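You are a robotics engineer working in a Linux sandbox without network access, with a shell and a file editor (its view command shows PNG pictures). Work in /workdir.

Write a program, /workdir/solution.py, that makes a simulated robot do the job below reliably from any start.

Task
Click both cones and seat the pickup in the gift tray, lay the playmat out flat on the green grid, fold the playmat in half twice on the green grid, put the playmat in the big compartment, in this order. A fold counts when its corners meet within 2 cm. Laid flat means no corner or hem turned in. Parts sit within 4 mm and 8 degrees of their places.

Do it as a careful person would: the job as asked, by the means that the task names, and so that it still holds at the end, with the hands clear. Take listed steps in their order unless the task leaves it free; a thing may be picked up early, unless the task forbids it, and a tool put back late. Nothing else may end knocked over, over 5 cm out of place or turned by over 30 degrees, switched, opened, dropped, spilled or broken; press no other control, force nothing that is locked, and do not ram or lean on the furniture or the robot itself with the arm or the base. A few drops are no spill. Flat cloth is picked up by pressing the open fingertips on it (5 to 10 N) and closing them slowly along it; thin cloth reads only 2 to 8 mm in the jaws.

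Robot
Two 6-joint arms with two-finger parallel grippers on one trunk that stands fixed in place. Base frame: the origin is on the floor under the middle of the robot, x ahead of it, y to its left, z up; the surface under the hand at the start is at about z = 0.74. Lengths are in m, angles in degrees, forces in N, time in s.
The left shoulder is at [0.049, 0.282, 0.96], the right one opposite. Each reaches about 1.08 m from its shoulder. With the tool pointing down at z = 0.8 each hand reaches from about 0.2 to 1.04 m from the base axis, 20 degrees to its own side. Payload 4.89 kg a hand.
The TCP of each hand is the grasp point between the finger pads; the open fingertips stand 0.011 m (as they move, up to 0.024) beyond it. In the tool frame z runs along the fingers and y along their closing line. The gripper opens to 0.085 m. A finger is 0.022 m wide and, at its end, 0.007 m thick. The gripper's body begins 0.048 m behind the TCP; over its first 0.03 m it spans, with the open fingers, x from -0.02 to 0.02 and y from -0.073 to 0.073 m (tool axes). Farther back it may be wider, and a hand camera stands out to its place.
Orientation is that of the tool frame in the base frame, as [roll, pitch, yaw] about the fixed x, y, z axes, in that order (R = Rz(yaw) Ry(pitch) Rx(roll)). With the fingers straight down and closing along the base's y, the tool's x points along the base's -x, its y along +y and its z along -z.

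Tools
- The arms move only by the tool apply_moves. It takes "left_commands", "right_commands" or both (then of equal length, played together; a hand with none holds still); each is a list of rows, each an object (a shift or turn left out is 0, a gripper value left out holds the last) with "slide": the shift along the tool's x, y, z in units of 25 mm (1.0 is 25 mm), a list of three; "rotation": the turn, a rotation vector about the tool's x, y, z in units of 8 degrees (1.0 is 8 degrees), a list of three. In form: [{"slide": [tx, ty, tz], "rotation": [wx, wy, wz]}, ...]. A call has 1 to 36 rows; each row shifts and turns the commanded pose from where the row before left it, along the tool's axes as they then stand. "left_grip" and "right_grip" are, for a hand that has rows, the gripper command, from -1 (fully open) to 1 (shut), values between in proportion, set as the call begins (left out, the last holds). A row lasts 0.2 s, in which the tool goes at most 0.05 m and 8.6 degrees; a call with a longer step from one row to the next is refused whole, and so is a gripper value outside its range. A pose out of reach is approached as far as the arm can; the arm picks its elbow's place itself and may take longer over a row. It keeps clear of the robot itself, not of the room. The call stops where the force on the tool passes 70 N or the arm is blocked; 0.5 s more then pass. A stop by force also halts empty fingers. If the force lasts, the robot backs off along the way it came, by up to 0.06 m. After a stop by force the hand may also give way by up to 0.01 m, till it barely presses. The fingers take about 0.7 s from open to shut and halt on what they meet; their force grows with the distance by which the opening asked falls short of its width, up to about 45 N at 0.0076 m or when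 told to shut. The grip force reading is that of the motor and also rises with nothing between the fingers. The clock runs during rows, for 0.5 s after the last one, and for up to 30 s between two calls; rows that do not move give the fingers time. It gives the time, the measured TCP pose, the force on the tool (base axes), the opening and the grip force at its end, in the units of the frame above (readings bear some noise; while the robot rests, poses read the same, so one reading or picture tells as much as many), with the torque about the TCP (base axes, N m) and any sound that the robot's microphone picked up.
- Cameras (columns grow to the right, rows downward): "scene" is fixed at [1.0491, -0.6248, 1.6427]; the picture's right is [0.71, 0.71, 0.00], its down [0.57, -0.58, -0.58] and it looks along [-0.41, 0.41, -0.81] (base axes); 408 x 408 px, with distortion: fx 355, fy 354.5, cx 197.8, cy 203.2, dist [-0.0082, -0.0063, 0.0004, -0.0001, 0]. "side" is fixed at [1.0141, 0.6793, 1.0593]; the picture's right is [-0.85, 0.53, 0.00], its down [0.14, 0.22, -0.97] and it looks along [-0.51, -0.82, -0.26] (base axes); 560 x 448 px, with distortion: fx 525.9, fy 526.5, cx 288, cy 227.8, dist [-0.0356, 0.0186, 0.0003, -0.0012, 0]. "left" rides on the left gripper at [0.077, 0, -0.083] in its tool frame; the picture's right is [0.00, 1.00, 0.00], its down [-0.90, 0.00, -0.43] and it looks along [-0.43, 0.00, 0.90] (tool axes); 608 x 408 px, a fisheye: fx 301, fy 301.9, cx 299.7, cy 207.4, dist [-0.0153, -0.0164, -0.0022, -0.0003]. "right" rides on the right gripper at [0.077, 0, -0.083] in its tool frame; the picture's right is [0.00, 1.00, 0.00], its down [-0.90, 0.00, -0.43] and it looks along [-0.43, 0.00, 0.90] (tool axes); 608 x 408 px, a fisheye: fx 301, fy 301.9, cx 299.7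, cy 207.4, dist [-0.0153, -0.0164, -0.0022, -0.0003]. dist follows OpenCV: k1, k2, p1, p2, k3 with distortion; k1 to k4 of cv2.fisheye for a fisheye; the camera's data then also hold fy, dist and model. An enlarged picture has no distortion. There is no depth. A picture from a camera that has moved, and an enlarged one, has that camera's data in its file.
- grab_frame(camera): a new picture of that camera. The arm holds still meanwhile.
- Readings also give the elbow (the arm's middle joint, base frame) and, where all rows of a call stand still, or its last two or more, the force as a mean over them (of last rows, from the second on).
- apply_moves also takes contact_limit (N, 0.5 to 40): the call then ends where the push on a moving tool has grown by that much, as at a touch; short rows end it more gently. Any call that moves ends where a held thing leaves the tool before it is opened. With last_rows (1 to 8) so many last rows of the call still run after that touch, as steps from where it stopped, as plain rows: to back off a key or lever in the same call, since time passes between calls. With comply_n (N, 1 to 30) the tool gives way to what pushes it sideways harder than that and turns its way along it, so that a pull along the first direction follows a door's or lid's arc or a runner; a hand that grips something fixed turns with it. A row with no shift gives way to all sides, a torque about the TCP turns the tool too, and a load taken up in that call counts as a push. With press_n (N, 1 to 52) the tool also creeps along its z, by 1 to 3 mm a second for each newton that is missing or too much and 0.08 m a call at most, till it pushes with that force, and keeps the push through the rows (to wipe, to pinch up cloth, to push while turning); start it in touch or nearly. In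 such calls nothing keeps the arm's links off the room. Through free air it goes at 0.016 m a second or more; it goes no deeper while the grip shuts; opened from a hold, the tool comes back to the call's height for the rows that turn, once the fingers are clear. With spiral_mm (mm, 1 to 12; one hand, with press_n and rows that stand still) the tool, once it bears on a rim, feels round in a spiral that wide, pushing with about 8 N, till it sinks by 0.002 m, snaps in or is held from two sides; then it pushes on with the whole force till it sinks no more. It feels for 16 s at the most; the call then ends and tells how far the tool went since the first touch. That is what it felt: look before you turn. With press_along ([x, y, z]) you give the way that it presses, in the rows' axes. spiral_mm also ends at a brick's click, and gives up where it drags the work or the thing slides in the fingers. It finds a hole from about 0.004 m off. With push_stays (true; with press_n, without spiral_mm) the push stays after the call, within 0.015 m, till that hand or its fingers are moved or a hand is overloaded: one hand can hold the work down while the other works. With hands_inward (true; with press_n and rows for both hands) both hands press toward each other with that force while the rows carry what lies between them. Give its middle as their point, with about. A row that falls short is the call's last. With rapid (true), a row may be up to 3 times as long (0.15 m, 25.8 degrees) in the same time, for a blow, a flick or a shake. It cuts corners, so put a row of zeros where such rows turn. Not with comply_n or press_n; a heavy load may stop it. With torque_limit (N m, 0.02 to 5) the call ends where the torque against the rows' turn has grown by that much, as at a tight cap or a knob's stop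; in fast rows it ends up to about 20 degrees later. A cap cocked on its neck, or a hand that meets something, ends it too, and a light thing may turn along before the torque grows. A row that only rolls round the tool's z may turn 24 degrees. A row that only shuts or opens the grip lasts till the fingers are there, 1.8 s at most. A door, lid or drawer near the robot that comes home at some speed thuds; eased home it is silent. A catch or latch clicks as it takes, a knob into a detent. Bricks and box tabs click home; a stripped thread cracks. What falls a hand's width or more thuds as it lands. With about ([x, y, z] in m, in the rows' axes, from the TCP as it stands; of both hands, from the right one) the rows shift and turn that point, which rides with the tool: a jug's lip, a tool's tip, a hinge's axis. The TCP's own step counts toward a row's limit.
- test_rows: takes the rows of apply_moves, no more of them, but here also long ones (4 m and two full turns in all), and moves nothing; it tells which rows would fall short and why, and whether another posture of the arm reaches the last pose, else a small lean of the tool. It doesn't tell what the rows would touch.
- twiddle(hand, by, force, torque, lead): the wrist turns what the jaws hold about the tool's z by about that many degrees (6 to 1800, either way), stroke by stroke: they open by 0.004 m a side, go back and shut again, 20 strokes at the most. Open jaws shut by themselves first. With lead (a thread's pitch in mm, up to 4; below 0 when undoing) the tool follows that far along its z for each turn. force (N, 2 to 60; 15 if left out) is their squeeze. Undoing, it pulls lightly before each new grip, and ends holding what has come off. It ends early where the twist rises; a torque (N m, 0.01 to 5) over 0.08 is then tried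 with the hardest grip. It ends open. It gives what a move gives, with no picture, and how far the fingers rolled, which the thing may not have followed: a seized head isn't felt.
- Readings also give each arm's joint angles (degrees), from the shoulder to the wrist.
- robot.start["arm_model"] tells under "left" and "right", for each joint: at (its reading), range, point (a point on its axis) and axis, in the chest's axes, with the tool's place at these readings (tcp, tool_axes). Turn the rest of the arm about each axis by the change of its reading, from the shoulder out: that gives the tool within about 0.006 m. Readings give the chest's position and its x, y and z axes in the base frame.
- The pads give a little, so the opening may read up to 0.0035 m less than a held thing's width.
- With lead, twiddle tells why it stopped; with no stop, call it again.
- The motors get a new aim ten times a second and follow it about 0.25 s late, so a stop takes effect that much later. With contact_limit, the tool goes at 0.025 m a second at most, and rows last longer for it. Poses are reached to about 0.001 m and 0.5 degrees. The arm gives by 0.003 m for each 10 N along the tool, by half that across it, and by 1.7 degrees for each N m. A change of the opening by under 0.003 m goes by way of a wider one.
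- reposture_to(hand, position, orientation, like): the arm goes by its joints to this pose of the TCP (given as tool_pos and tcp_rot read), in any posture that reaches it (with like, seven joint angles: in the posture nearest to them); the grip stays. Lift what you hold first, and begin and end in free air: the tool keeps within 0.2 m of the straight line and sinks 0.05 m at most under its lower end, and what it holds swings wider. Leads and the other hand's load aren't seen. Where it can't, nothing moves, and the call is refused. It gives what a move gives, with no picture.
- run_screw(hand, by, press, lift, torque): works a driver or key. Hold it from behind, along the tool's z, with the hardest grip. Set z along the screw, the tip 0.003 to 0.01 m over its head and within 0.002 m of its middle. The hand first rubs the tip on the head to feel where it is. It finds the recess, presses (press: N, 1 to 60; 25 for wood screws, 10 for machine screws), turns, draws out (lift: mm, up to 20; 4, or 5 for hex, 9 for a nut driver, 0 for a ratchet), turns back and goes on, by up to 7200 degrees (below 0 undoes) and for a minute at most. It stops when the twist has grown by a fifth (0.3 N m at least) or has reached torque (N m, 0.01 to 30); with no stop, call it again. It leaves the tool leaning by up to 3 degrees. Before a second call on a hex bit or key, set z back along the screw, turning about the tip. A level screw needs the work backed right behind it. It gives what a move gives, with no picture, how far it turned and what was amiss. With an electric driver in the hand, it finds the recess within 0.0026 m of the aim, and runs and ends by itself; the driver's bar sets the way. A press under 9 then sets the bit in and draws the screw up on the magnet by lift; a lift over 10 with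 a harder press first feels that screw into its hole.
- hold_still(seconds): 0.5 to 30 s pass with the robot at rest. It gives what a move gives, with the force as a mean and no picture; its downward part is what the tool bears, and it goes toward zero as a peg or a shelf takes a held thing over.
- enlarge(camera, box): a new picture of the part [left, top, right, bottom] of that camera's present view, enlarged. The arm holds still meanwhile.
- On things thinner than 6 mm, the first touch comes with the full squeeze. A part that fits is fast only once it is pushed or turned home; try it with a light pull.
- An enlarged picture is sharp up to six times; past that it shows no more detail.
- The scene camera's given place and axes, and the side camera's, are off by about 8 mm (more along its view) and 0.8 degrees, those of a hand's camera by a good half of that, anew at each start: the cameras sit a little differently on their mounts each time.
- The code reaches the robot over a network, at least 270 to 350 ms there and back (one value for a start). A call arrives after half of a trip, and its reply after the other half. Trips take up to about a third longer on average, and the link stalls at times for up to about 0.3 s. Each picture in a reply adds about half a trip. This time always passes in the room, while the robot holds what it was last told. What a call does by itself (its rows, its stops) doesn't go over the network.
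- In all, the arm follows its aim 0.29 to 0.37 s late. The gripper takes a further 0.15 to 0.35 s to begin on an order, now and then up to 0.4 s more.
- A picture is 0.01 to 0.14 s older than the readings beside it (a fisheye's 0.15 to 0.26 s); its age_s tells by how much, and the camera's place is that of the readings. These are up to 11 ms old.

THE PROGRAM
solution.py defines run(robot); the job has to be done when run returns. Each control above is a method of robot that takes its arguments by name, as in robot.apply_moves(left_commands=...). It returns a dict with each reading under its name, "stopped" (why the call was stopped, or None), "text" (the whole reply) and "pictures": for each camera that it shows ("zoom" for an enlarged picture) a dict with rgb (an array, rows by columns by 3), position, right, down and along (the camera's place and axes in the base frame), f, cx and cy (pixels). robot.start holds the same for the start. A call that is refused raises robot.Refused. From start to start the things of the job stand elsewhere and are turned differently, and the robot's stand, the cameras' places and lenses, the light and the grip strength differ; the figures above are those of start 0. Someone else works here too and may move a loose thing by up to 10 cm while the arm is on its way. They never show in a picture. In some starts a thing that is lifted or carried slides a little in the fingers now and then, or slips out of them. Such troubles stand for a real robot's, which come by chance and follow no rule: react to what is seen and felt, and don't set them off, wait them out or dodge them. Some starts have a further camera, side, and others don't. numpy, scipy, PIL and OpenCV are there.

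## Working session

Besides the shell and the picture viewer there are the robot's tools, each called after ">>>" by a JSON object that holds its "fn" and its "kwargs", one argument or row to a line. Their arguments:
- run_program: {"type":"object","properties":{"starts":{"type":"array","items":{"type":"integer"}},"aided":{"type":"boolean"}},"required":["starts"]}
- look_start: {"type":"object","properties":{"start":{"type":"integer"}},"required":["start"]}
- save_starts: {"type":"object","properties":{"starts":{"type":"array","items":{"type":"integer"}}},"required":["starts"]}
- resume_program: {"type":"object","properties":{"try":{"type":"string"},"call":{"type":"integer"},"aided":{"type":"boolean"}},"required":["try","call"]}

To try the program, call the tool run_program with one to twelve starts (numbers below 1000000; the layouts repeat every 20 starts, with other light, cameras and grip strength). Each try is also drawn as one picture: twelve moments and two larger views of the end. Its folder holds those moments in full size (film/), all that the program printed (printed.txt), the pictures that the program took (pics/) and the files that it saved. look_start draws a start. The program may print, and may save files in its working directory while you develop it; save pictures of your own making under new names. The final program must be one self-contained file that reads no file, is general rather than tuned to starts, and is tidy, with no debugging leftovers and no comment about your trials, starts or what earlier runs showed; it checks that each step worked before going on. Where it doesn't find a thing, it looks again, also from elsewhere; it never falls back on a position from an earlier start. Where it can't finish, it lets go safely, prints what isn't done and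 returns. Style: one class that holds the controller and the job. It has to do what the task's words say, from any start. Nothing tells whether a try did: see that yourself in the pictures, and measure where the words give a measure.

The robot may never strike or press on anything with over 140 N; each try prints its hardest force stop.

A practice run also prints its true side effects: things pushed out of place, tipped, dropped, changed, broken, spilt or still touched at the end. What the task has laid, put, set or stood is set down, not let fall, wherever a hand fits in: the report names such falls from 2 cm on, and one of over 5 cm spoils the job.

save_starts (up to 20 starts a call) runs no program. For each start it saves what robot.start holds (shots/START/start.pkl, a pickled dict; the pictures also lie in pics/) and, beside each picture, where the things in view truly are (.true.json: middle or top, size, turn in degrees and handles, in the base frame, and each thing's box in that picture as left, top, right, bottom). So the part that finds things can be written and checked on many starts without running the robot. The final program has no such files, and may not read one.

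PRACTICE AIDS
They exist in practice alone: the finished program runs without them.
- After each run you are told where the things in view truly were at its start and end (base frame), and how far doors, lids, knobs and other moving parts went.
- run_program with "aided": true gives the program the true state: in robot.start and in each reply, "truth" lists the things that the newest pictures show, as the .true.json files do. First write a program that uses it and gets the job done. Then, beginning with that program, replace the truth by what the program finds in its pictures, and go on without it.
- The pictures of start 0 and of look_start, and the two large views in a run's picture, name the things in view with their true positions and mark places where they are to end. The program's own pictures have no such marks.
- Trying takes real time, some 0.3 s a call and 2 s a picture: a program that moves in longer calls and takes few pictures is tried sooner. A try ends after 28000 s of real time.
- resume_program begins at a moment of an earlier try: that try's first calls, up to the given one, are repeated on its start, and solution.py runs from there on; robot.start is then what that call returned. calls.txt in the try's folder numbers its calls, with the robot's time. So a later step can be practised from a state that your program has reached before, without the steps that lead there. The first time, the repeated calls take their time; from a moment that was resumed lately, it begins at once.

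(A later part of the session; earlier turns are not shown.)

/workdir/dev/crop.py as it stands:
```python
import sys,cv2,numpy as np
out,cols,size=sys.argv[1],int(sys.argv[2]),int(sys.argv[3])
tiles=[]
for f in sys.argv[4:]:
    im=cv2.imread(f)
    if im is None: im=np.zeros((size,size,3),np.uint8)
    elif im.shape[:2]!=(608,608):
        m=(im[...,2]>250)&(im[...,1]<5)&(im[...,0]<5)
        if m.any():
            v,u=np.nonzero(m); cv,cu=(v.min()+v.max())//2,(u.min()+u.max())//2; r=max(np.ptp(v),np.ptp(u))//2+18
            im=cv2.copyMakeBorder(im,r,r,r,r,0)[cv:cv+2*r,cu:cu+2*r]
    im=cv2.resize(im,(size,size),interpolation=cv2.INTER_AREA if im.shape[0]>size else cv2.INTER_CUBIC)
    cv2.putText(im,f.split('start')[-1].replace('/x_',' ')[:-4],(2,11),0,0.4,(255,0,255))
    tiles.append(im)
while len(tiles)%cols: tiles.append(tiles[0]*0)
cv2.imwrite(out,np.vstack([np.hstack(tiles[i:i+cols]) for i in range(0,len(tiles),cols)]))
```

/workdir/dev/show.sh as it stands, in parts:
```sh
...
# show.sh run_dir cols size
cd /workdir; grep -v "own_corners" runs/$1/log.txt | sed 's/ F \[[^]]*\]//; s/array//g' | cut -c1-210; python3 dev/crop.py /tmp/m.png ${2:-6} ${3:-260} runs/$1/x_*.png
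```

View /tmp/m.png

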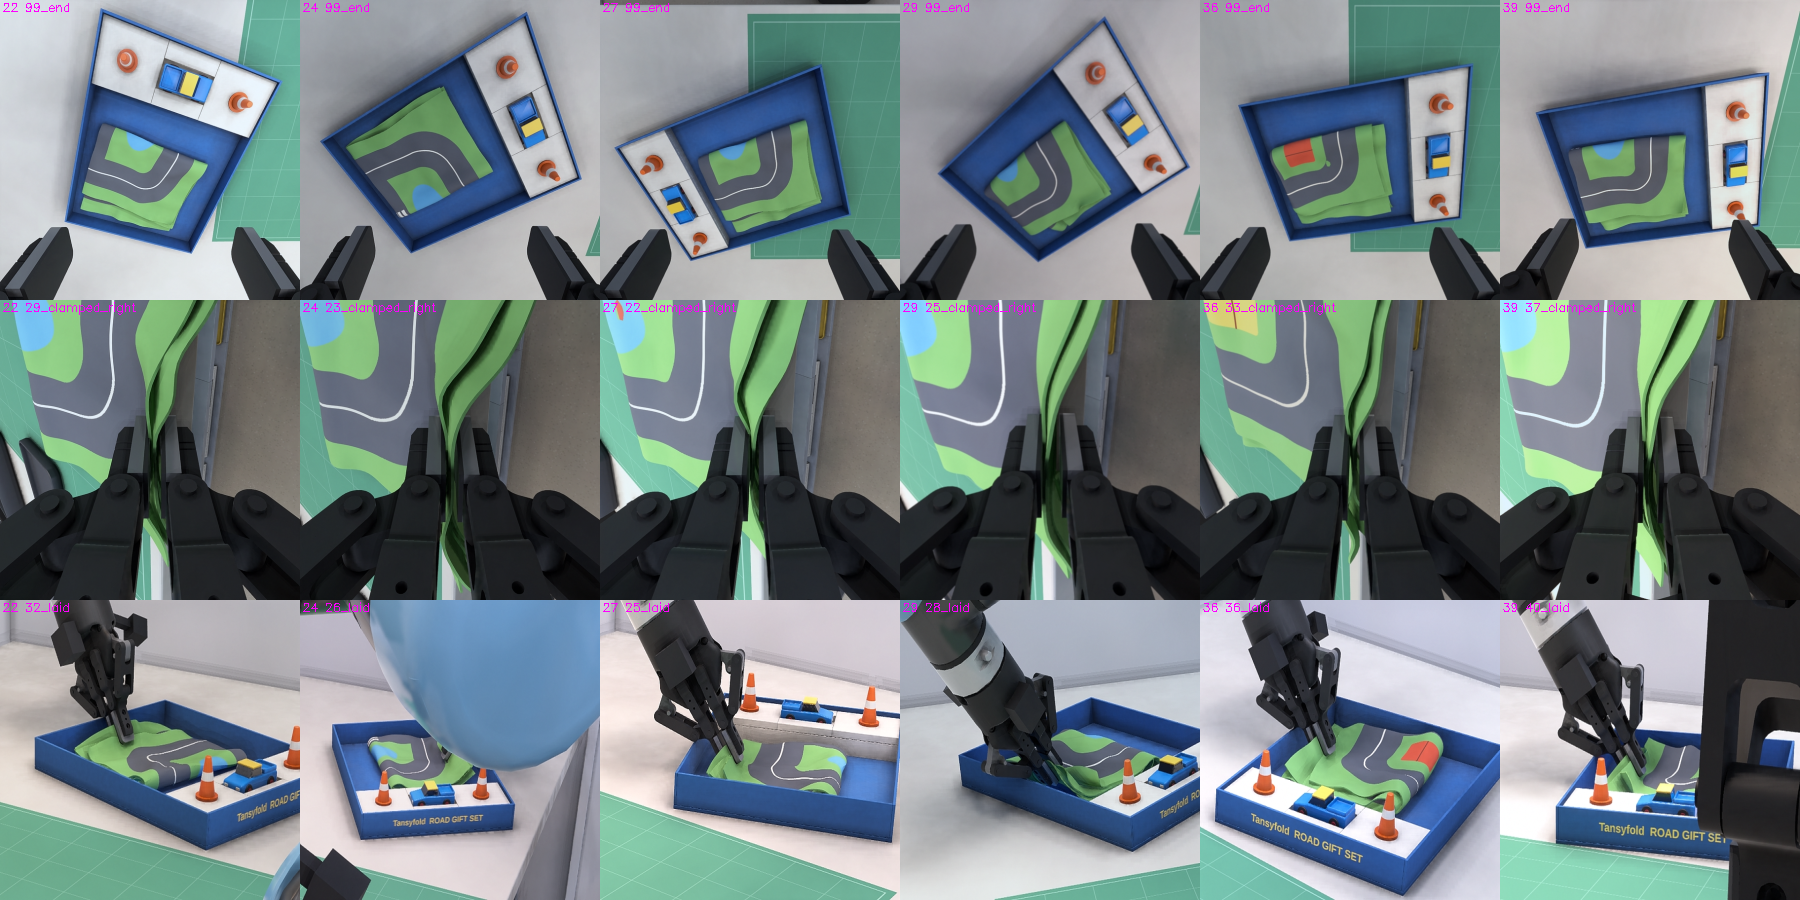

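```bash
cd /workdir/runs; for s in 28 36; do grep -vE "gaps|STATE|rubbed|pinched|^[0-9.]+ (see|held|spot|peg|insert|calib|touch|grasp|press|seated)" 047_start$s/log.txt | sed 's/np.float64//g; s/array//g; s/call [0-9]* pic [0-9]* //' | cut -c1-170 | sed -n '/towed/,/fold2/p'; echo; done
```

```text
242.7 towed left [0.4259, -0.1297, 0.7851, -0.2002, -0.1007, -0.1996] F [-0.3, 0.0, 0.6] w 0.0035 gf 7.4 []
248.9 scan TRUE [[664, 95, 10], [487, -150, 1], [526, -199, 6], [748, -114, 1]] 0.48
248.9 flatness [ 0.557 -0.08  23.806] [0.341 0.232] 0.451 [ 0.066  0.06   0.024 -0.001] -0.001 -0.013
248.9 spread plan 0.48 -69 0 (False, -0.011, (85.36802432772262)) {-1: ([ 0.502, -0.161]), 1: ([ 0.704, -0.092])}
248.9 rub [[[0.516, -0.176], [0.462, -0.209]], [[0.723, -0.108], [0.734, -0.117]]] {'left': ([-72.,   0.,   0.]), 'right': ([108.,   0.,   0.])}
266.7 scan TRUE [[663, 95, 10], [487, -150, 1], [464, -240, 5], [756, -123, 1]] 0.55
266.7 flatness [ 0.552 -0.085 22.312] [0.349 0.247] 0.521 [ 0.066  0.059  0.058 -0.001] -0.001 -0.005
266.7 spread plan 0.65 -68 0 (False, -0.011, (77.74886407635032)) {-1: ([ 0.453, -0.193]), 1: ([ 0.711, -0.103])}
292.3 stretched 0.150 left [0.3885, 0.0261, 1.1489, 90.0998, -0.1003, 0.1998] F [-0.6, -1.9, 0.3] w 0.0023 gf 22.8 ["stopped in row 2 (left hand): the force on the tool c
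292.3 stretched 0.150 right [0.3876, -0.2771, 1.1488, 90.0001, 0.1, 0.1] F [-0.4, 2.0, -0.5] w 0.003 gf 25.1 ["stopped in row 2 (left hand): the force on the tool changed
295.8 03_down TRUE [[302, 39, -113], [304, -293, -78], [321, -309, 93], [322, 46, 87]] 0.11
314.9 scan TRUE [[438, 42, 1], [488, -303, 11], [731, -297, 1], [702, 42, 1]] 0.82
314.9 flatness [  0.585  -0.129 -84.533] [0.366 0.264] 0.821 [0.043 0.05  0.065 0.049] -0.001 -0.004
314.9 spread plan 0.26 -270 -360 (False, -0.011, (5.24521033930472)) {-1: ([0.671, 0.001]), 1: ([ 0.468, -0.003])}
314.9 rub [[[0.682, 0.025], [0.726, 0.038]], [[0.457, 0.023], [0.457, 0.035]]] {'left': ([-90.,   0.,   0.]), 'right': ([90.,  0.,  0.])}
331.6 scan TRUE [[439, 53, 1], [481, -292, 11], [735, -292, 1], [736, 54, 1]] 0.91
331.6 flatness [  0.591  -0.125 -89.554] [0.357 0.301] 0.909 [0.045 0.05  0.065 0.056] -0.001 -0.015
331.6 tauten 0.034 1 2 0.016
331.6 rub [[[0.487, -0.27], [0.463, -0.27]], [[0.716, -0.27], [0.735, -0.27]]] {'left': ([-90.,   0.,   0.]), 'right': ([90.,  0.,  0.])}
336.8 SHORT [  0.487  -0.27    0.796 -90.069   0.      0.   ] left [0.5002, -0.1954, 0.8942, -67.8003, 0.2607, -0.1096] F [-0.5, -1.0, 0.0] w 0.0031 gf 0.1 []
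336.8 SHORT [ 0.716 -0.27   0.796 89.931  0.     0.   ] right [0.6804, -0.2626, 0.8783, 73.3005, 0.2682, 0.546] F [-0.2, 0.2, 0.3] w 0.0038 gf 0.1 []
338.2 ear TRUE [[439, 53, 1], [481, -292, 11], [735, -292, 1], [736, 54, 1]] 0.91
350.3 ear TRUE [[447, 50, 1], [480, -292, 11], [737, -305, 1], [739, 43, 1]] 0.93
350.3 ear TRUE [[447, 50, 1], [480, -292, 11], [737, -305, 1], [739, 43, 1]] 0.93
359.7 ear TRUE [[447, 50, 1], [468, -305, 12], [737, -305, 1], [739, 43, 1]] 0.95
364.1 scan TRUE [[447, 50, 1], [468, -305, 12], [737, -305, 1], [739, 43, 1]] 0.95
364.1 flatness [  0.597  -0.131 -89.132] [0.365 0.296] 0.942 [0.045 0.056 0.066 0.054] -0.001 -0.007
364.1 tauten 0.028 1 2 0.014
364.1 rub [[[0.484, -0.285], [0.464, -0.285]], [[0.719, -0.283], [0.736, -0.283]]] {'left': ([-90., -10., -10.]), 'right': ([90.,  0.,  0.])}
380.9 scan TRUE [[447, 51, 1], [456, -303, 12], [747, -307, 1], [739, 41, 1]] 0.96
380.9 flatness [  0.599  -0.132 -89.113] [0.369 0.3  ] 0.965 [0.054 0.056 0.064 0.055] -0.001 -0.004
380.9 tauten 0.012 1 3 0.019
380.9 rub [[[0.473, -0.283], [0.465, -0.293]], [[0.719, 0.019], [0.729, 0.031]]] {'left': ([-39.,   0.,   0.]), 'right': ([-39.,   0.,   0.])}
394.9 scan TRUE [[450, 46, 1], [456, -302, 12], [739, -300, 1], [744, 51, 1]] 0.95
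394.9 flatness [  0.599  -0.129 -90.   ] [0.361 0.299] 0.942 [0.054 0.056 0.064 0.057] 0.01 -0.01
394.9 tauten 0.016 1 2 -0.007
394.9 flat TRUE [[450, 46, 1], [456, -302, 12], [739, -300, 1], [744, 51, 1]] 0.95
394.9 fold plan 91 (-0.01, (2.4397447944320447))
416.1 13_tent TRUE [[448, 30, 1], [464, -280, 12], [754, -266, 1], [745, 20, 1]] 0.83
416.1 lopsided {1: (0.0040000000000000036), -1: (0.0040000000000000036)} [0.0027, 0.0032]
421.0 14_hang TRUE [[403, -209, 20], [422, -224, 28], [706, -227, 41], [696, -219, 26]] 0.12
426.2 15_laid TRUE [[405, -184, 1], [426, -176, 14], [712, -166, 2], [705, -175, 1]] 0.49
430.5 16_free TRUE [[405, -184, 1], [426, -176, 14], [712, -167, 3], [705, -176, 1]] 0.5
438.7 fold1 TRUE [[407, -185, 1], [430, -176, 14], [714, -161, 2], [706, -172, 1]] 0.49
438.7 misses {-1: (-0.04917480189169848), 1: (-0.059859577206485826)}
438.7 rub [[[0.457, -0.162], [0.406, -0.142]], [[0.468, -0.029], [0.406, -0.009]]] {'left': ([-5.,  0.,  0.]), 'right': ([-5.,  0.,  0.])}
453.4 slid TRUE [[360, -167, -8], [378, -157, 14], [663, -139, 2], [655, -151, 1]] 0.51
453.4 misses {-1: (0.001044554884549742), 1: (-0.009517503661825244)}
453.4 rub [[[0.407, -0.145], [0.409, -0.145]], [[0.417, -0.011], [0.406, -0.011]]] {'left': ([-4.,  0.,  0.]), 'right': ([-4.,  0.,  0.])}
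467.1 slid TRUE [[360, -168, -8], [379, -158, 14], [660, -135, 2], [652, -146, 1]] 0.5
467.1 misses {-1: (0.0036351506649986987), 1: (-0.005759778119793779)}
467.1 rub [[[0.404, -0.147], [0.409, -0.147]], [[0.414, -0.012], [0.406, -0.012]]] {'left': ([-4.,  0.,  0.]), 'right': ([-4.,  0.,  0.])}
480.7 slid TRUE [[361, -169, -7], [379, -159, 14], [660, -135, 2], [652, -146, 1]] 0.5
480.7 stance {'left': (42, 8), 'right': (34, 8)} {'left': (-0.03253613254516509), 'right': (-0.1511067592249128)}
500.3 clamped left [0.3618, -0.0287, 0.7638, -92.7897, -9.0994, -42.2147] F [1.1, 1.1, 5.1] w 0.0034 gf 24.5 []
500.3 clamped right [0.3642, -0.1538, 0.7653, 92.4175, 8.5629, -34.0037] F [0.5, -0.6, 2.9] w 0.0047 gf 5.1 []
505.9 mid TRUE [[600, -147, 101], [596, -136, 86], [660, -135, 2], [652, -146, 1]] 0.25
505.9 far {1: [-1.0, -6.0], -1: [-0.0, -2.0]} [ 0.6508 -0.1447]
509.0 mid TRUE [[628, -143, 59], [622, -132, 45], [661, -135, 2], [652, -146, 1]] 0.26
509.0 far {1: [-6.0, 6.0], -1: [-1.0, -0.0]} [ 0.6505 -0.1466]
512.1 down {'left': [0.6315, -0.0084, 0.753], 'right': [0.635, -0.1284, 0.7523]} [(35.0), (35.0)] {'left': (0.014960843360815712), 'right': (0.014709468885510677)}
512.1 down [[0.646, -0.145, 0.028], [0.638, -0.134, 0.015], [0.658, -0.133, 0.003], [0.65, -0.14, 0.001]]
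516.3 free [[0.66, -0.145, 0.019], [0.652, -0.135, 0.004], [0.657, -0.138, 0.001], [0.647, -0.147, 0.001]]
520.8 fold2 TRUE [[660, -145, 19], [652, -135, 4], [657, -138, 1], [647, -147, 1]] 0.25

170.5 towed left [0.4771, -0.0299, 0.7856, -0.0002, -0.1, -0.2] F [-0.1, 0.0, 0.2] w 0.003 gf 4.6 []
177.1 scan TRUE [[720, 172, 1], [578, -49, 1], [573, -91, 1], [802, 14, 1]] 0.5
177.1 flatness [ 0.636 -0.004 38.933] [0.348 0.188] 0.478 [0.046 0.06  0.032 0.008] -0.001 -0.01
177.1 spread plan 0.34 28 0 (False, -0.011, (124.36284710135709)) {-1: ([0.754, 0.006]), 1: ([0.689, 0.124])}
177.1 rub [[[0.777, 0.015], [0.841, -0.08]], [[0.709, 0.148], [0.714, 0.165]]] {'left': ([27.,  0.,  0.]), 'right': ([27.,  0.,  0.])}
195.7 scan TRUE [[715, 188, 1], [583, -54, 1], [577, -97, 1], [803, 19, 1]] 0.52
195.7 flatness [ 0.646  0.002 41.634] [0.348 0.202] 0.494 [0.047 0.052 0.032 0.008] -0.001 -0.017
195.7 spread plan 0.14 27 0 (False, -0.011, (118.00252269221536)) {-1: ([0.76 , 0.005]), 1: ([0.69, 0.14])}
195.7 rub [[[0.778, 0.018], [0.842, -0.08]], [[0.708, 0.163], [0.718, 0.169]]] {'left': ([26.,  0.,  0.]), 'right': ([26.,  0.,  0.])}
213.8 scan TRUE [[726, 189, 1], [587, -51, 1], [578, -99, 1], [810, 11, 1]] 0.53
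213.8 flatness [ 0.653  0.002 40.328] [0.35  0.206] 0.504 [0.047 0.053 0.033 0.008] -0.001 -0.021
213.8 spread plan 0.17 26 0 (False, -0.011, (123.61489344049116)) {-1: ([0.766, 0.   ]), 1: ([0.697, 0.14 ])}
240.6 stretched 0.081 left [0.4378, 0.0632, 1.1454, -90.12, -11.3996, 0.2212] F [0.1, -1.3, 0.5] w 0.0029 gf 22.7 ["stopped in row 1 (left hand): the force on the tool ch
240.6 stretched 0.081 right [0.4389, -0.1124, 1.1473, -90.0698, 11.5004, 0.282] F [-0.1, 0.6, 0.2] w 0.0024 gf 22.7 ["stopped in row 1 (left hand): the force on the tool 
243.8 04_down TRUE [[419, 45, 140], [381, 9, -132], [382, -122, -125], [382, -118, 147]] 0.11
265.6 scan TRUE [[824, -3, 1], [467, 12, 1], [478, -135, 3], [829, -123, 1]] 0.69
265.6 flatness [ 0.65  -0.034 -1.83 ] [0.366 0.216] 0.678 [0.02  0.055 0.058 0.023] -0.001 -0.029
265.6 spread plan 0.52 -88 0 (False, -0.011, (8.789988061645118)) {-1: ([ 0.505, -0.095]), 1: ([ 0.8  , -0.087])}
296.2 stretched 0.152 left [0.4375, 0.1278, 1.1476, 89.7998, -0.0993, 0.2003] F [0.1, -2.3, 0.0] w 0.0021 gf 22.7 ["stopped in row 2 (left hand): the force on the tool ch
296.2 stretched 0.152 right [0.438, -0.1798, 1.1488, 89.7999, -0.0997, 0.1003] F [-0.3, 3.3, 0.2] w 0.0026 gf 18.5 ["stopped in row 2 (left hand): the force on the tool c
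299.9 06_down TRUE [[349, 152, -112], [367, -198, -125], [379, -208, 91], [382, 143, 91]] 0.1
320.1 scan TRUE [[539, 158, 13], [528, -200, 2], [772, -206, 5], [770, 144, 2]] 0.8
320.1 flatness [ 0.656 -0.03  88.103] [0.365 0.248] 0.798 [0.058 0.047 0.044 0.059] 0.004 -0.007
320.1 spread plan 0.22 87 0 (False, -0.011, (10.702283229765044)) {-1: ([0.749, 0.102]), 1: ([0.565, 0.113])}
320.1 rub [[[0.754, 0.125], [0.792, 0.135]], [[0.557, 0.138], [0.519, 0.152]]] {'left': ([-94.,   0.,   0.]), 'right': ([86.,  0.,  0.])}
338.1 scan TRUE [[505, 170, 9], [519, -189, 2], [757, -191, 5], [796, 156, 1]] 0.88
338.1 flatness [ 0.649 -0.014 88.594] [0.36  0.297] 0.879 [0.063 0.049 0.045 0.059] -0.001 -0.026
338.1 tauten 0.06 0 3 0.001
338.1 rub [[[0.744, -0.168], [0.778, -0.168]], [[0.538, -0.167], [0.503, -0.166]]] {'left': ([-90.,   0.,   0.]), 'right': ([90.,  0.,  0.])}
343.8 SHORT [  0.538  -0.167   0.796 -90.396   0.      0.   ] left [0.546, -0.1181, 0.8747, -76.0997, 0.001, 0.4123] F [0.2, 0.4, -0.4] w 0.0025 gf 0.2 []
343.8 SHORT [ 0.744 -0.168  0.796 89.604  0.     0.   ] right [0.7307, -0.1642, 0.8587, 81.3, 0.2965, -0.0454] F [0.0, -0.5, 0.5] w 0.002 gf 0.0 []
345.4 ear TRUE [[505, 170, 9], [519, -189, 2], [757, -191, 5], [796, 156, 1]] 0.88
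358.2 ear TRUE [[505, 170, 9], [519, -189, 2], [757, -191, 5], [796, 156, 1]] 0.88
358.2 ear TRUE [[505, 170, 9], [519, -189, 2], [757, -191, 5], [796, 156, 1]] 0.88
373.1 ear TRUE [[505, 170, 9], [519, -189, 2], [760, -192, 3], [796, 156, 1]] 0.88
377.5 scan TRUE [[505, 170, 9], [519, -189, 2], [760, -192, 3], [796, 156, 1]] 0.88
377.5 flatness [ 0.648 -0.014 88.254] [0.359 0.298] 0.881 [0.064 0.05  0.044 0.058] -0.001 -0.026
377.5 tauten 0.058 0 3 0.002
377.5 rub [[[0.745, -0.169], [0.778, -0.169]], [[0.537, -0.166], [0.503, -0.165]]] {'left': ([-91.,   0.,   0.]), 'right': ([89.,  0.,  0.])}
395.1 scan TRUE [[499, 172, 9], [494, -188, 2], [789, -195, 3], [785, 152, 1]] 0.95
395.1 flatness [ 0.644 -0.015 89.002] [0.368 0.302] 0.954 [0.064 0.052 0.059 0.056] -0.001 -0.021
395.1 tauten 0.014 1 3 0.023
395.1 rub [[[0.766, 0.129], [0.779, 0.143]], [[0.515, -0.166], [0.508, -0.174]]] {'left': ([-40.,   0.,   0.]), 'right': ([-40.,   0.,   0.])}
410.4 scan TRUE [[502, 167, 10], [492, -189, 2], [786, -192, 2], [794, 160, 1]] 0.96
410.4 flatness [ 0.645 -0.017 88.264] [0.364 0.3  ] 0.959 [0.063 0.058 0.059 0.057] 0.009 -0.021
410.4 tauten 0.007 1 2 -0.0
410.4 flat TRUE [[502, 167, 10], [492, -189, 2], [786, -192, 2], [794, 160, 1]] 0.96
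410.4 fold plan 89 (-0.01, (1.5641941127846053))
436.1 16_tent TRUE [[499, 146, 11], [493, -166, 2], [789, -172, 2], [791, 136, 1]] 0.86
436.1 lopsided {1: (0.0040000000000000036), -1: (-0.008000000000000007)} [0.0026, 0.0027]
441.6 17_hang TRUE [[461, -119, 20], [462, -140, 23], [752, -147, 21], [750, -132, 27]] 0.1
446.9 18_laid TRUE [[456, -114, 1], [460, -113, 7], [755, -113, 4], [754, -99, 1]] 0.51
451.6 19_free TRUE [[456, -114, 1], [460, -113, 7], [755, -113, 4], [754, -99, 1]] 0.51
460.4 fold1 TRUE [[457, -114, 1], [460, -113, 7], [756, -110, 4], [754, -99, 1]] 0.51
460.4 misses {-1: (-0.04935417733899555), 1: (-0.053639468239616184)}
460.4 rub [[[0.508, -0.091], [0.457, -0.091]], [[0.512, 0.036], [0.457, 0.036]]] {'left': ([ -2., -10.,   0.]), 'right': ([-2., 10., -0.])}
476.1 slid TRUE [[421, -115, -13], [414, -114, 0], [711, -109, 4], [709, -98, 1]] 0.52
476.1 misses {-1: (-0.003221966253998565), 1: (-0.012956725991125517)}
476.1 rub [[[0.461, -0.09], [0.457, -0.09]], [[0.471, 0.039], [0.457, 0.039]]] {'left': ([ -4., -10.,   1.]), 'right': ([-4., 10., -1.])}
490.9 slid TRUE [[420, -116, -15], [412, -115, -3], [706, -105, 4], [704, -94, 1]] 0.51
490.9 misses {-1: (0.0007268267975267251), 1: (-0.006701549041440713)}
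490.9 rub [[[0.458, -0.089], [0.46, -0.089]], [[0.465, 0.038], [0.457, 0.038]]] {'left': ([ -3., -10.,   1.]), 'right': ([-3., 10., -1.])}
505.8 slid TRUE [[422, -119, -15], [413, -118, -4], [704, -100, 4], [702, -89, 1]] 0.52
505.8 stance {'left': (42, 8), 'right': (34, 8)} {'left': (0.0153034044915299), 'right': (-0.09525413156198048)}
526.8 clamped left [0.4112, 0.0181, 0.7636, -93.5312, -8.9803, -42.0691] F [1.3, 0.7, 5.8] w 0.0029 gf 22.4 []
526.8 clamped right [0.4138, -0.098, 0.7637, 92.0423, 8.2401, -34.1671] F [0.9, 0.1, 2.3] w 0.0031 gf 22.3 []
532.7 mid TRUE [[648, -101, 85], [657, -100, 107], [697, -105, 4], [696, -94, 1]] 0.25
532.7 far {1: [-2.0, -6.0], -1: [-7.0, -4.0]} [ 0.7035 -0.0997]
536.2 mid TRUE [[667, -102, 47], [680, -101, 67], [697, -105, 4], [696, -94, 1]] 0.24
536.2 far {1: [-0.0, 1.0], -1: [-0.0, 0.0]} [ 0.6962 -0.1037]
539.6 down {'left': [0.6741, 0.0271, 0.7514], 'right': [0.682, -0.0824, 0.7518]} [(35.0), (35.0)] {'left': (0.019856480479466865), 'right': (0.013704905298292555)}
539.6 down [[0.683, -0.1, 0.014], [0.698, -0.099, 0.033], [0.695, -0.106, 0.003], [0.693, -0.094, 0.001]]
545.9 free [[0.71, -0.103, 0.015], [0.723, -0.098, 0.001], [0.698, -0.106, 0.003], [0.696, -0.095, 0.001]]
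550.7 fold2 TRUE [[710, -103, 15], [723, -98, 1], [698, -106, 3], [696, -95, 1]] 0.27
```

```bash
cd /workdir/runs; ls 047_start28/x_* 047_start36/x_* | sed 's/.*x_//' | tr '\n' ' '
```

```text
01_scan.png 02_scan.png 03_down.png 04_scan.png 05_scan.png 06_ear.png 07_ear.png 08_ear.png 09_ear.png 10_scan.png 11_scan.png 12_scan.png 13_tent.png 14_hang.png 15_laid.png 16_free.png 17_fold1.png 18_slid.png 19_slid.png 20_slid.png 21_clamped_left.png 22_clamped_right.png 23_mid.png 24_mid.png 25_down.png 26_free.png 27_fold2.png 28_slid.png 29_slid.png 30_clamped_right.png 31_carried.png 32_over.png 33_laid.png 99_end.png 01_scan.png 02_scan.png 03_scan.png 04_down.png 05_scan.png 06_down.png 07_scan.png 08_scan.png 09_ear.png 10_ear.png 11_ear.png 12_ear.png 13_scan.png 14_scan.png 15_scan.png 16_tent.png 17_hang.png 18_laid.png 19_free.png 20_fold1.png 21_slid.png 22_slid.png 23_slid.png 24_clamped_left.png 25_clamped_right.png 26_mid.png 27_mid.png 28_down.png 29_free.png 30_fold2.png 31_twisted.png 32_slid.png 33_clamped_right.png 34_carried.png 35_over.png 36_laid.png 99_end.png 
```

```bash
cd /workdir/runs; python3 ../dev/crop.py /tmp/m.png 6 310 047_start28/x_{01,04,12}_scan.png 047_start28/x_17_fold1.png 047_start28/x_20_slid.png 047_start28/x_27_fold2.png 047_start36/x_{01,05,15}_scan.png 047_start36/x_20_fold1.png 047_start36/x_23_slid.png 047_start36/x_30_fold2.png $(for s in 20 22 23 24 26 27 29 33 38 39; do echo 047_start$s/x_01_scan.png; done)
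```

```text
(no output)
```

View /tmp/m.png

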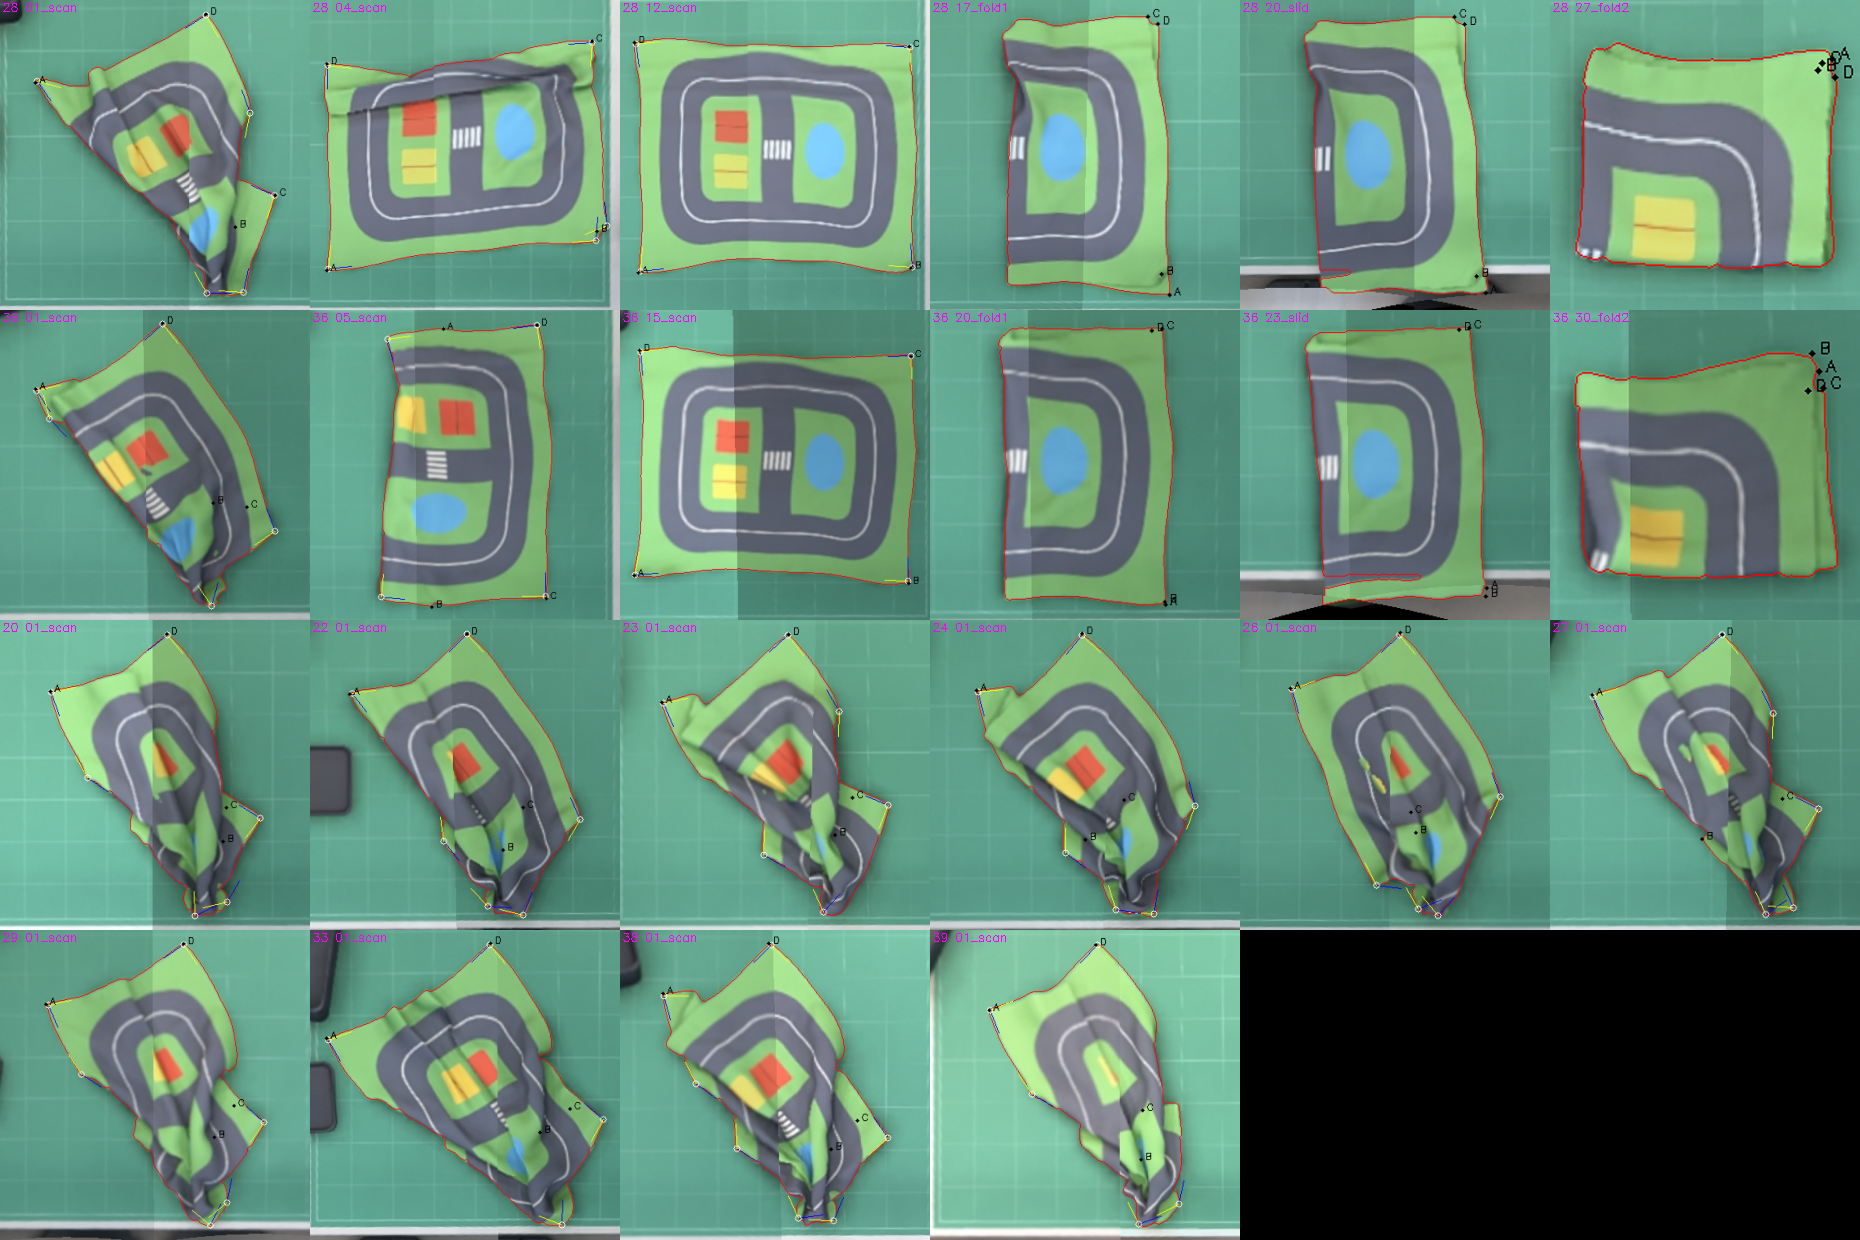

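```bash
cd /workdir/runs; python3 ../dev/crop.py /tmp/m.png 6 310 047_start36/x_{24_clamped_left,25_clamped_right,26_mid,27_mid,28_down,29_free}.png $(for s in 29 33; do ls 047_start$s/x_* | grep -A5 clamped_left; done) $(for s in 20 22 23 24 26 27 29 33 38 39; do ls 047_start$s/x_*_fold2.png; done); for s in 20 22 23 24 26 27 29 33 38 39; do grep -E "fold2 TRUE|down \{" 047_start$s/log.txt | sed 's/np.float64//g; s/call [0-9]* pic [0-9]* //; s/\(\.[0-9][0-9][0-9][0-9]\)[0-9]*/\1/g' | tr '\n' ' ' | cut -c1-260; echo; done
```

```text
405.5 down {'left': [0.6377, -0.0463, 0.7524], 'right': [0.6508, -0.1626, 0.7522]} [(35.0), (35.0)] {'left': (0.0177), 'right': (0.0099)} 415.6 fold2 TRUE [[671, -181, 3], [667, -173, 1], [667, -178, 7], [671, -179, 4]] 0.27 

528.2 down {'left': [0.6348, -0.0537, 0.752], 'right': [0.6387, -0.1663, 0.7522]} [(35.0), (35.0)] {'left': (0.0174), 'right': (0.0163)} 537.9 fold2 TRUE [[660, -189, 4], [654, -182, 1], [661, -185, 6], [665, -185, 4]] 0.28 

382.3 down {'left': [0.7375, 0.0029, 0.7515], 'right': [0.7461, -0.1155, 0.7523]} [(31.0), (35.0)] {'left': (0.0167), 'right': (0.0128)} 391.4 fold2 TRUE [[769, -136, 1], [767, -125, 1], [767, -134, 7], [773, -132, 4]] 0.27 

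388.4 down {'left': [0.6343, 0.0054, 0.7512], 'right': [0.6454, -0.113, 0.7521]} [(34.0), (35.0)] {'left': (0.0185), 'right': (0.0135)} 402.0 fold2 TRUE [[668, -133, 2], [665, -123, 1], [665, -129, 6], [672, -126, 3]] 0.28 

406.4 down {'left': [0.6832, -0.0367, 0.7524], 'right': [0.6921, -0.1512, 0.7528]} [(34.0), (35.0)] {'left': (0.0177), 'right': (0.0143)} 419.8 fold2 TRUE [[715, -170, 3], [711, -164, 1], [714, -174, 6], [718, -172, 4]] 0.27 

372.9 down {'left': [0.6847, -0.1063, 0.7525], 'right': [0.6965, -0.2118, 0.7526]} [(31.0), (35.0)] {'left': (0.0187), 'right': (0.0113)} 382.5 fold2 TRUE [[717, -231, 2], [712, -225, 1], [709, -233, 6], [719, -230, 4]] 0.28 

412.0 down {'left': [0.584, -0.0367, 0.7527], 'right': [0.5906, -0.1507, 0.7523]} [(34.0), (35.0)] {'left': (0.0157), 'right': (0.0155)} 422.2 fold2 TRUE [[620, -170, 1], [619, -160, 1], [611, -172, 7], [618, -170, 3]] 0.27 

423.8 down {'left': [0.6394, -0.1009, 0.7514], 'right': [0.6438, -0.2141, 0.7525]} [(35.0), (35.0)] {'left': (0.0168), 'right': (0.0150)} 433.2 fold2 TRUE [[666, -236, 2], [659, -232, 1], [657, -234, 6], [664, -234, 4]] 0.27 

372.0 down {'left': [0.5812, -0.0487, 0.7525], 'right': [0.5935, -0.1654, 0.7528]} [(35.0), (35.0)] {'left': (0.0215), 'right': (0.0122)} 381.6 fold2 TRUE [[616, -185, 3], [612, -176, 1], [608, -182, 6], [617, -181, 4]] 0.27 

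585.3 down {'left': [0.7324, -0.0473, 0.7522], 'right': [0.7399, -0.1626, 0.7517]} [(28.0), (35.0)] {'left': (0.0200), 'right': (0.0151)} 594.1 fold2 TRUE [[764, -182, 2], [761, -175, 1], [758, -176, 8], [766, -176, 3]] 0.27 
```

View /tmp/m.png

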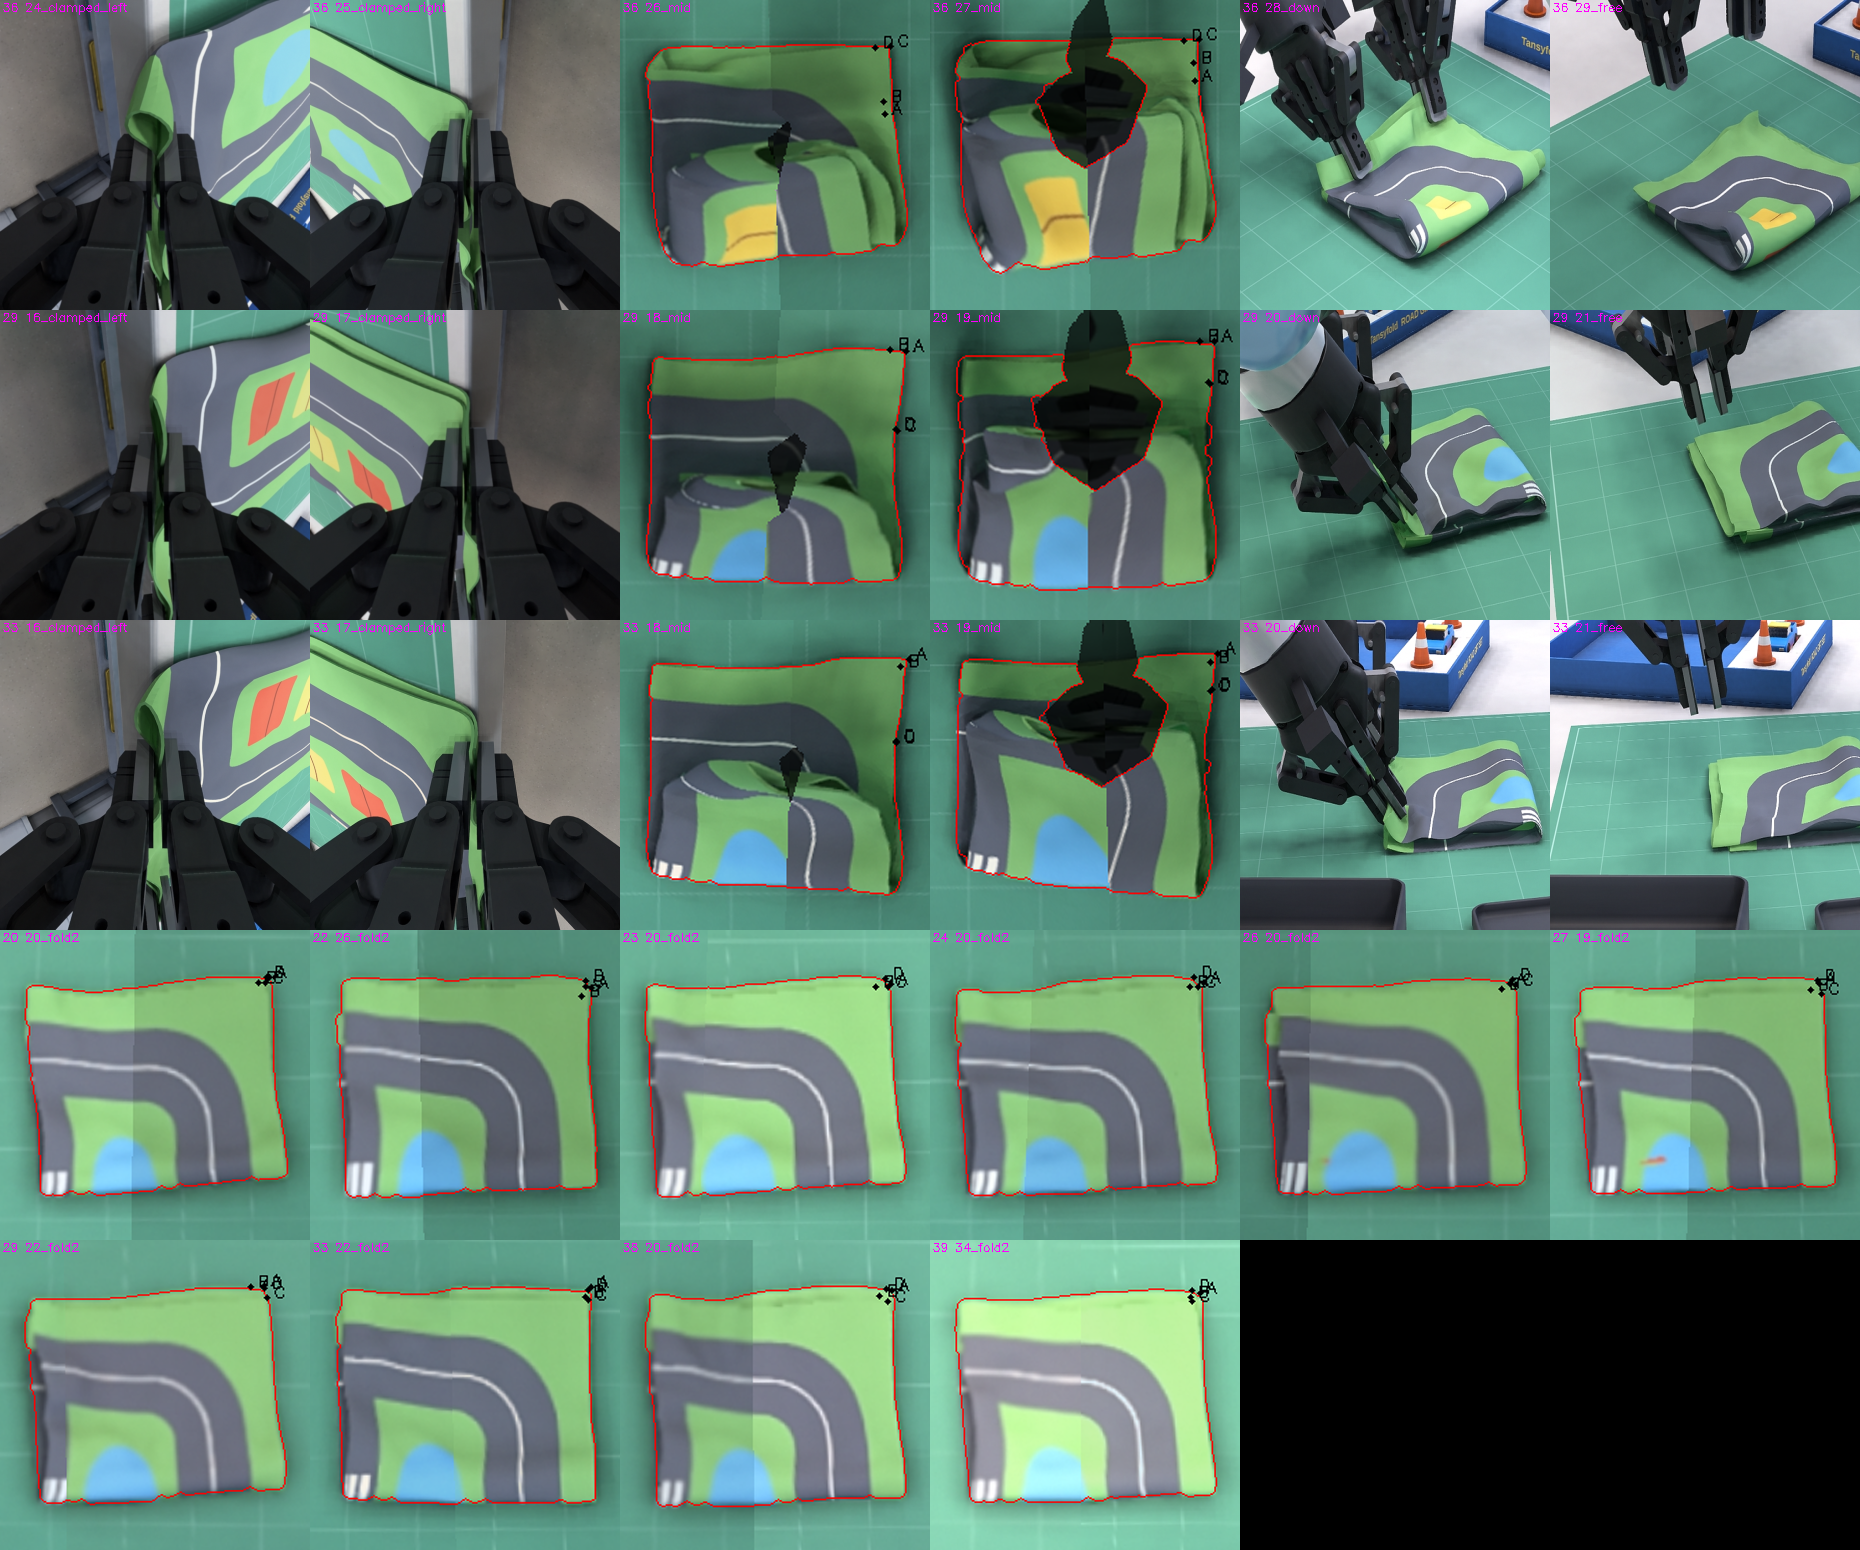

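```bash
cd /workdir/runs; for d in 047_start*; do echo $d $(grep -E "STATE (rigid|scan0|fold1|fold2)" $d/log.txt | awk '{print $2, $4, int($6), $8 " |"}') $(tail -1 $d/log.txt); done; grep -E "rubbed" 047_start36/log.txt | head -4 | cut -c1-200;  grep -B3 -A12 SLIP 047_start26/log.txt | cut -c1-220 | sed 's/np.float64//g'
```

```text
047_start20 rigid 72 128 392 | scan0 95 181 681 | fold1 170 354 1818 | fold2 202 415 2293 | wall 2779 Wed Dec 23 00:51:52 2026
047_start22 rigid 69 128 389 | scan0 92 183 756 | fold1 207 447 2704 | fold2 255 537 3188 | wall 3658 Wed Dec 23 01:05:16 2026
047_start23 rigid 71 120 371 | scan0 94 168 679 | fold1 169 333 1924 | fold2 201 391 2358 | wall 2889 Wed Dec 23 00:52:25 2026
047_start24 rigid 85 151 448 | scan0 102 188 731 | fold1 169 327 1667 | fold2 209 402 2159 | wall 2688 Wed Dec 23 00:50:39 2026
047_start26 rigid 84 147 456 | scan0 107 200 743 | fold1 182 358 1751 | fold2 214 419 2208 | wall 2772 Wed Dec 23 00:51:56 2026
047_start27 rigid 67 117 368 | scan0 90 170 685 | fold1 157 322 1753 | fold2 189 382 2206 | wall 2760 Wed Dec 23 00:51:33 2026
047_start28 rigid 109 192 582 | scan0 133 248 915 | fold1 226 438 2134 | fold2 274 520 2633 | wall 3210 Wed Dec 23 00:57:45 2026
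047_start29 rigid 65 121 377 | scan0 82 159 691 | fold1 157 332 1817 | fold2 205 422 2369 | wall 2983 Wed Dec 23 00:53:59 2026
047_start33 rigid 79 136 421 | scan0 102 189 734 | fold1 177 346 1713 | fold2 228 433 2286 | wall 2902 Wed Dec 23 00:54:03 2026
047_start36 rigid 65 116 373 | scan0 89 177 738 | fold1 211 460 2719 | fold2 259 550 3197 | wall 3698 Wed Dec 23 01:05:58 2026
047_start38 rigid 69 126 392 | scan0 86 165 685 | fold1 153 307 1677 | fold2 196 381 2187 | wall 2777 Wed Dec 23 00:50:37 2026
047_start39 rigid 104 186 557 | scan0 121 219 767 | fold1 258 508 2392 | fold2 306 594 2873 | wall 3301 Wed Dec 23 01:00:38 2026
190.6 rubbed left [0.7157, 0.1646, 0.7668, 27.3, -0.2666, -0.1376] F [-0.5, -0.8, 4.1] w 0.0024 gf 0.2 []
190.6 rubbed right [0.8404, -0.0818, 0.7641, 27.1001, 0.1346, -0.0435] F [-1.8, 3.5, 5.4] w 0.0029 gf 0.1 []
208.7 rubbed left [0.7171, 0.1684, 0.7669, 25.6995, 0.0501, 0.3571] F [-1.4, -0.9, 4.1] w 0.0021 gf 0.1 []
208.7 rubbed right [0.8422, -0.0799, 0.7643, 26.0995, 0.1814, 0.3116] F [-0.8, 2.6, 3.9] w 0.0037 gf 0.0 []
441.1 misses {-1: (-0.0024220479365023584), 1: (-0.0005470036633541397)}
445.9 stow plan ((329.0741994018372), (-30.925800598162823), -1)
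445.9 stance {'right': (42, 0)} {'right': (-0.09406535572116276)}
463.4 SLIP stopped in row 4 (right hand): the held thing left the tool; the commanded pose is now the measured one
467.3 clamped right [0.4111, -0.0941, 0.7624, 90.0, 0.0, -42.4] F [0.7, -0.5, 0.9] w 0.006 gf 21.4 []
471.9 call 237 pic 67 23_carried TRUE [[519, -154, 83], [519, -154, 97], [534, -160, 105], [532, -148, 87]] 0.08
     gaps {'AB': 14, 'AC': 27, 'AD': 15, 'BC': 18, 'BD': 17, 'CD': 22}
476.3 call 239 pic 67 24_over TRUE [[573, -442, 84], [573, -442, 99], [584, -457, 107], [589, -445, 88]] 0.08
     gaps {'AB': 15, 'AC': 30, 'AD': 17, 'BC': 20, 'BD': 20, 'CD': 23}
481.5 laid [[0.616, -0.473, 0.005], [0.628, -0.474, 0.008], [0.638, -0.493, 0.006], [0.627, -0.469, 0.005]]
     gaps {'AB': 12, 'AC': 30, 'AD': 12, 'BC': 22, 'BD': 6, 'CD': 26}
STOW True
495.3 wall right [0.7599, -0.35, 0.7809, -31.2003, -0.2747, -0.0675] F [0.8, -0.2, -0.9] w 0.0031 gf 28.5 []
499.1 slid right [0.7583, -0.1221, 0.7809, -31.1013, -0.5831, 0.0014] F [0.5, -0.8, 2.2] w 0.0036 gf 24.8 []
504.9 call 251 pic 68 end TRUE [[622, -248, 5], [634, -249, 8], [644, -267, 6], [632, -243, 5]] 0.27
END gaps {'AB': 12, 'AC': 29, 'AD': 11, 'BC': 21, 'BD': 7, 'CD': 27} in tray [[-0.052, -0.026], [-0.041, -0.021], [-0.023, -0.031], [-0.046, -0.017]]
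```

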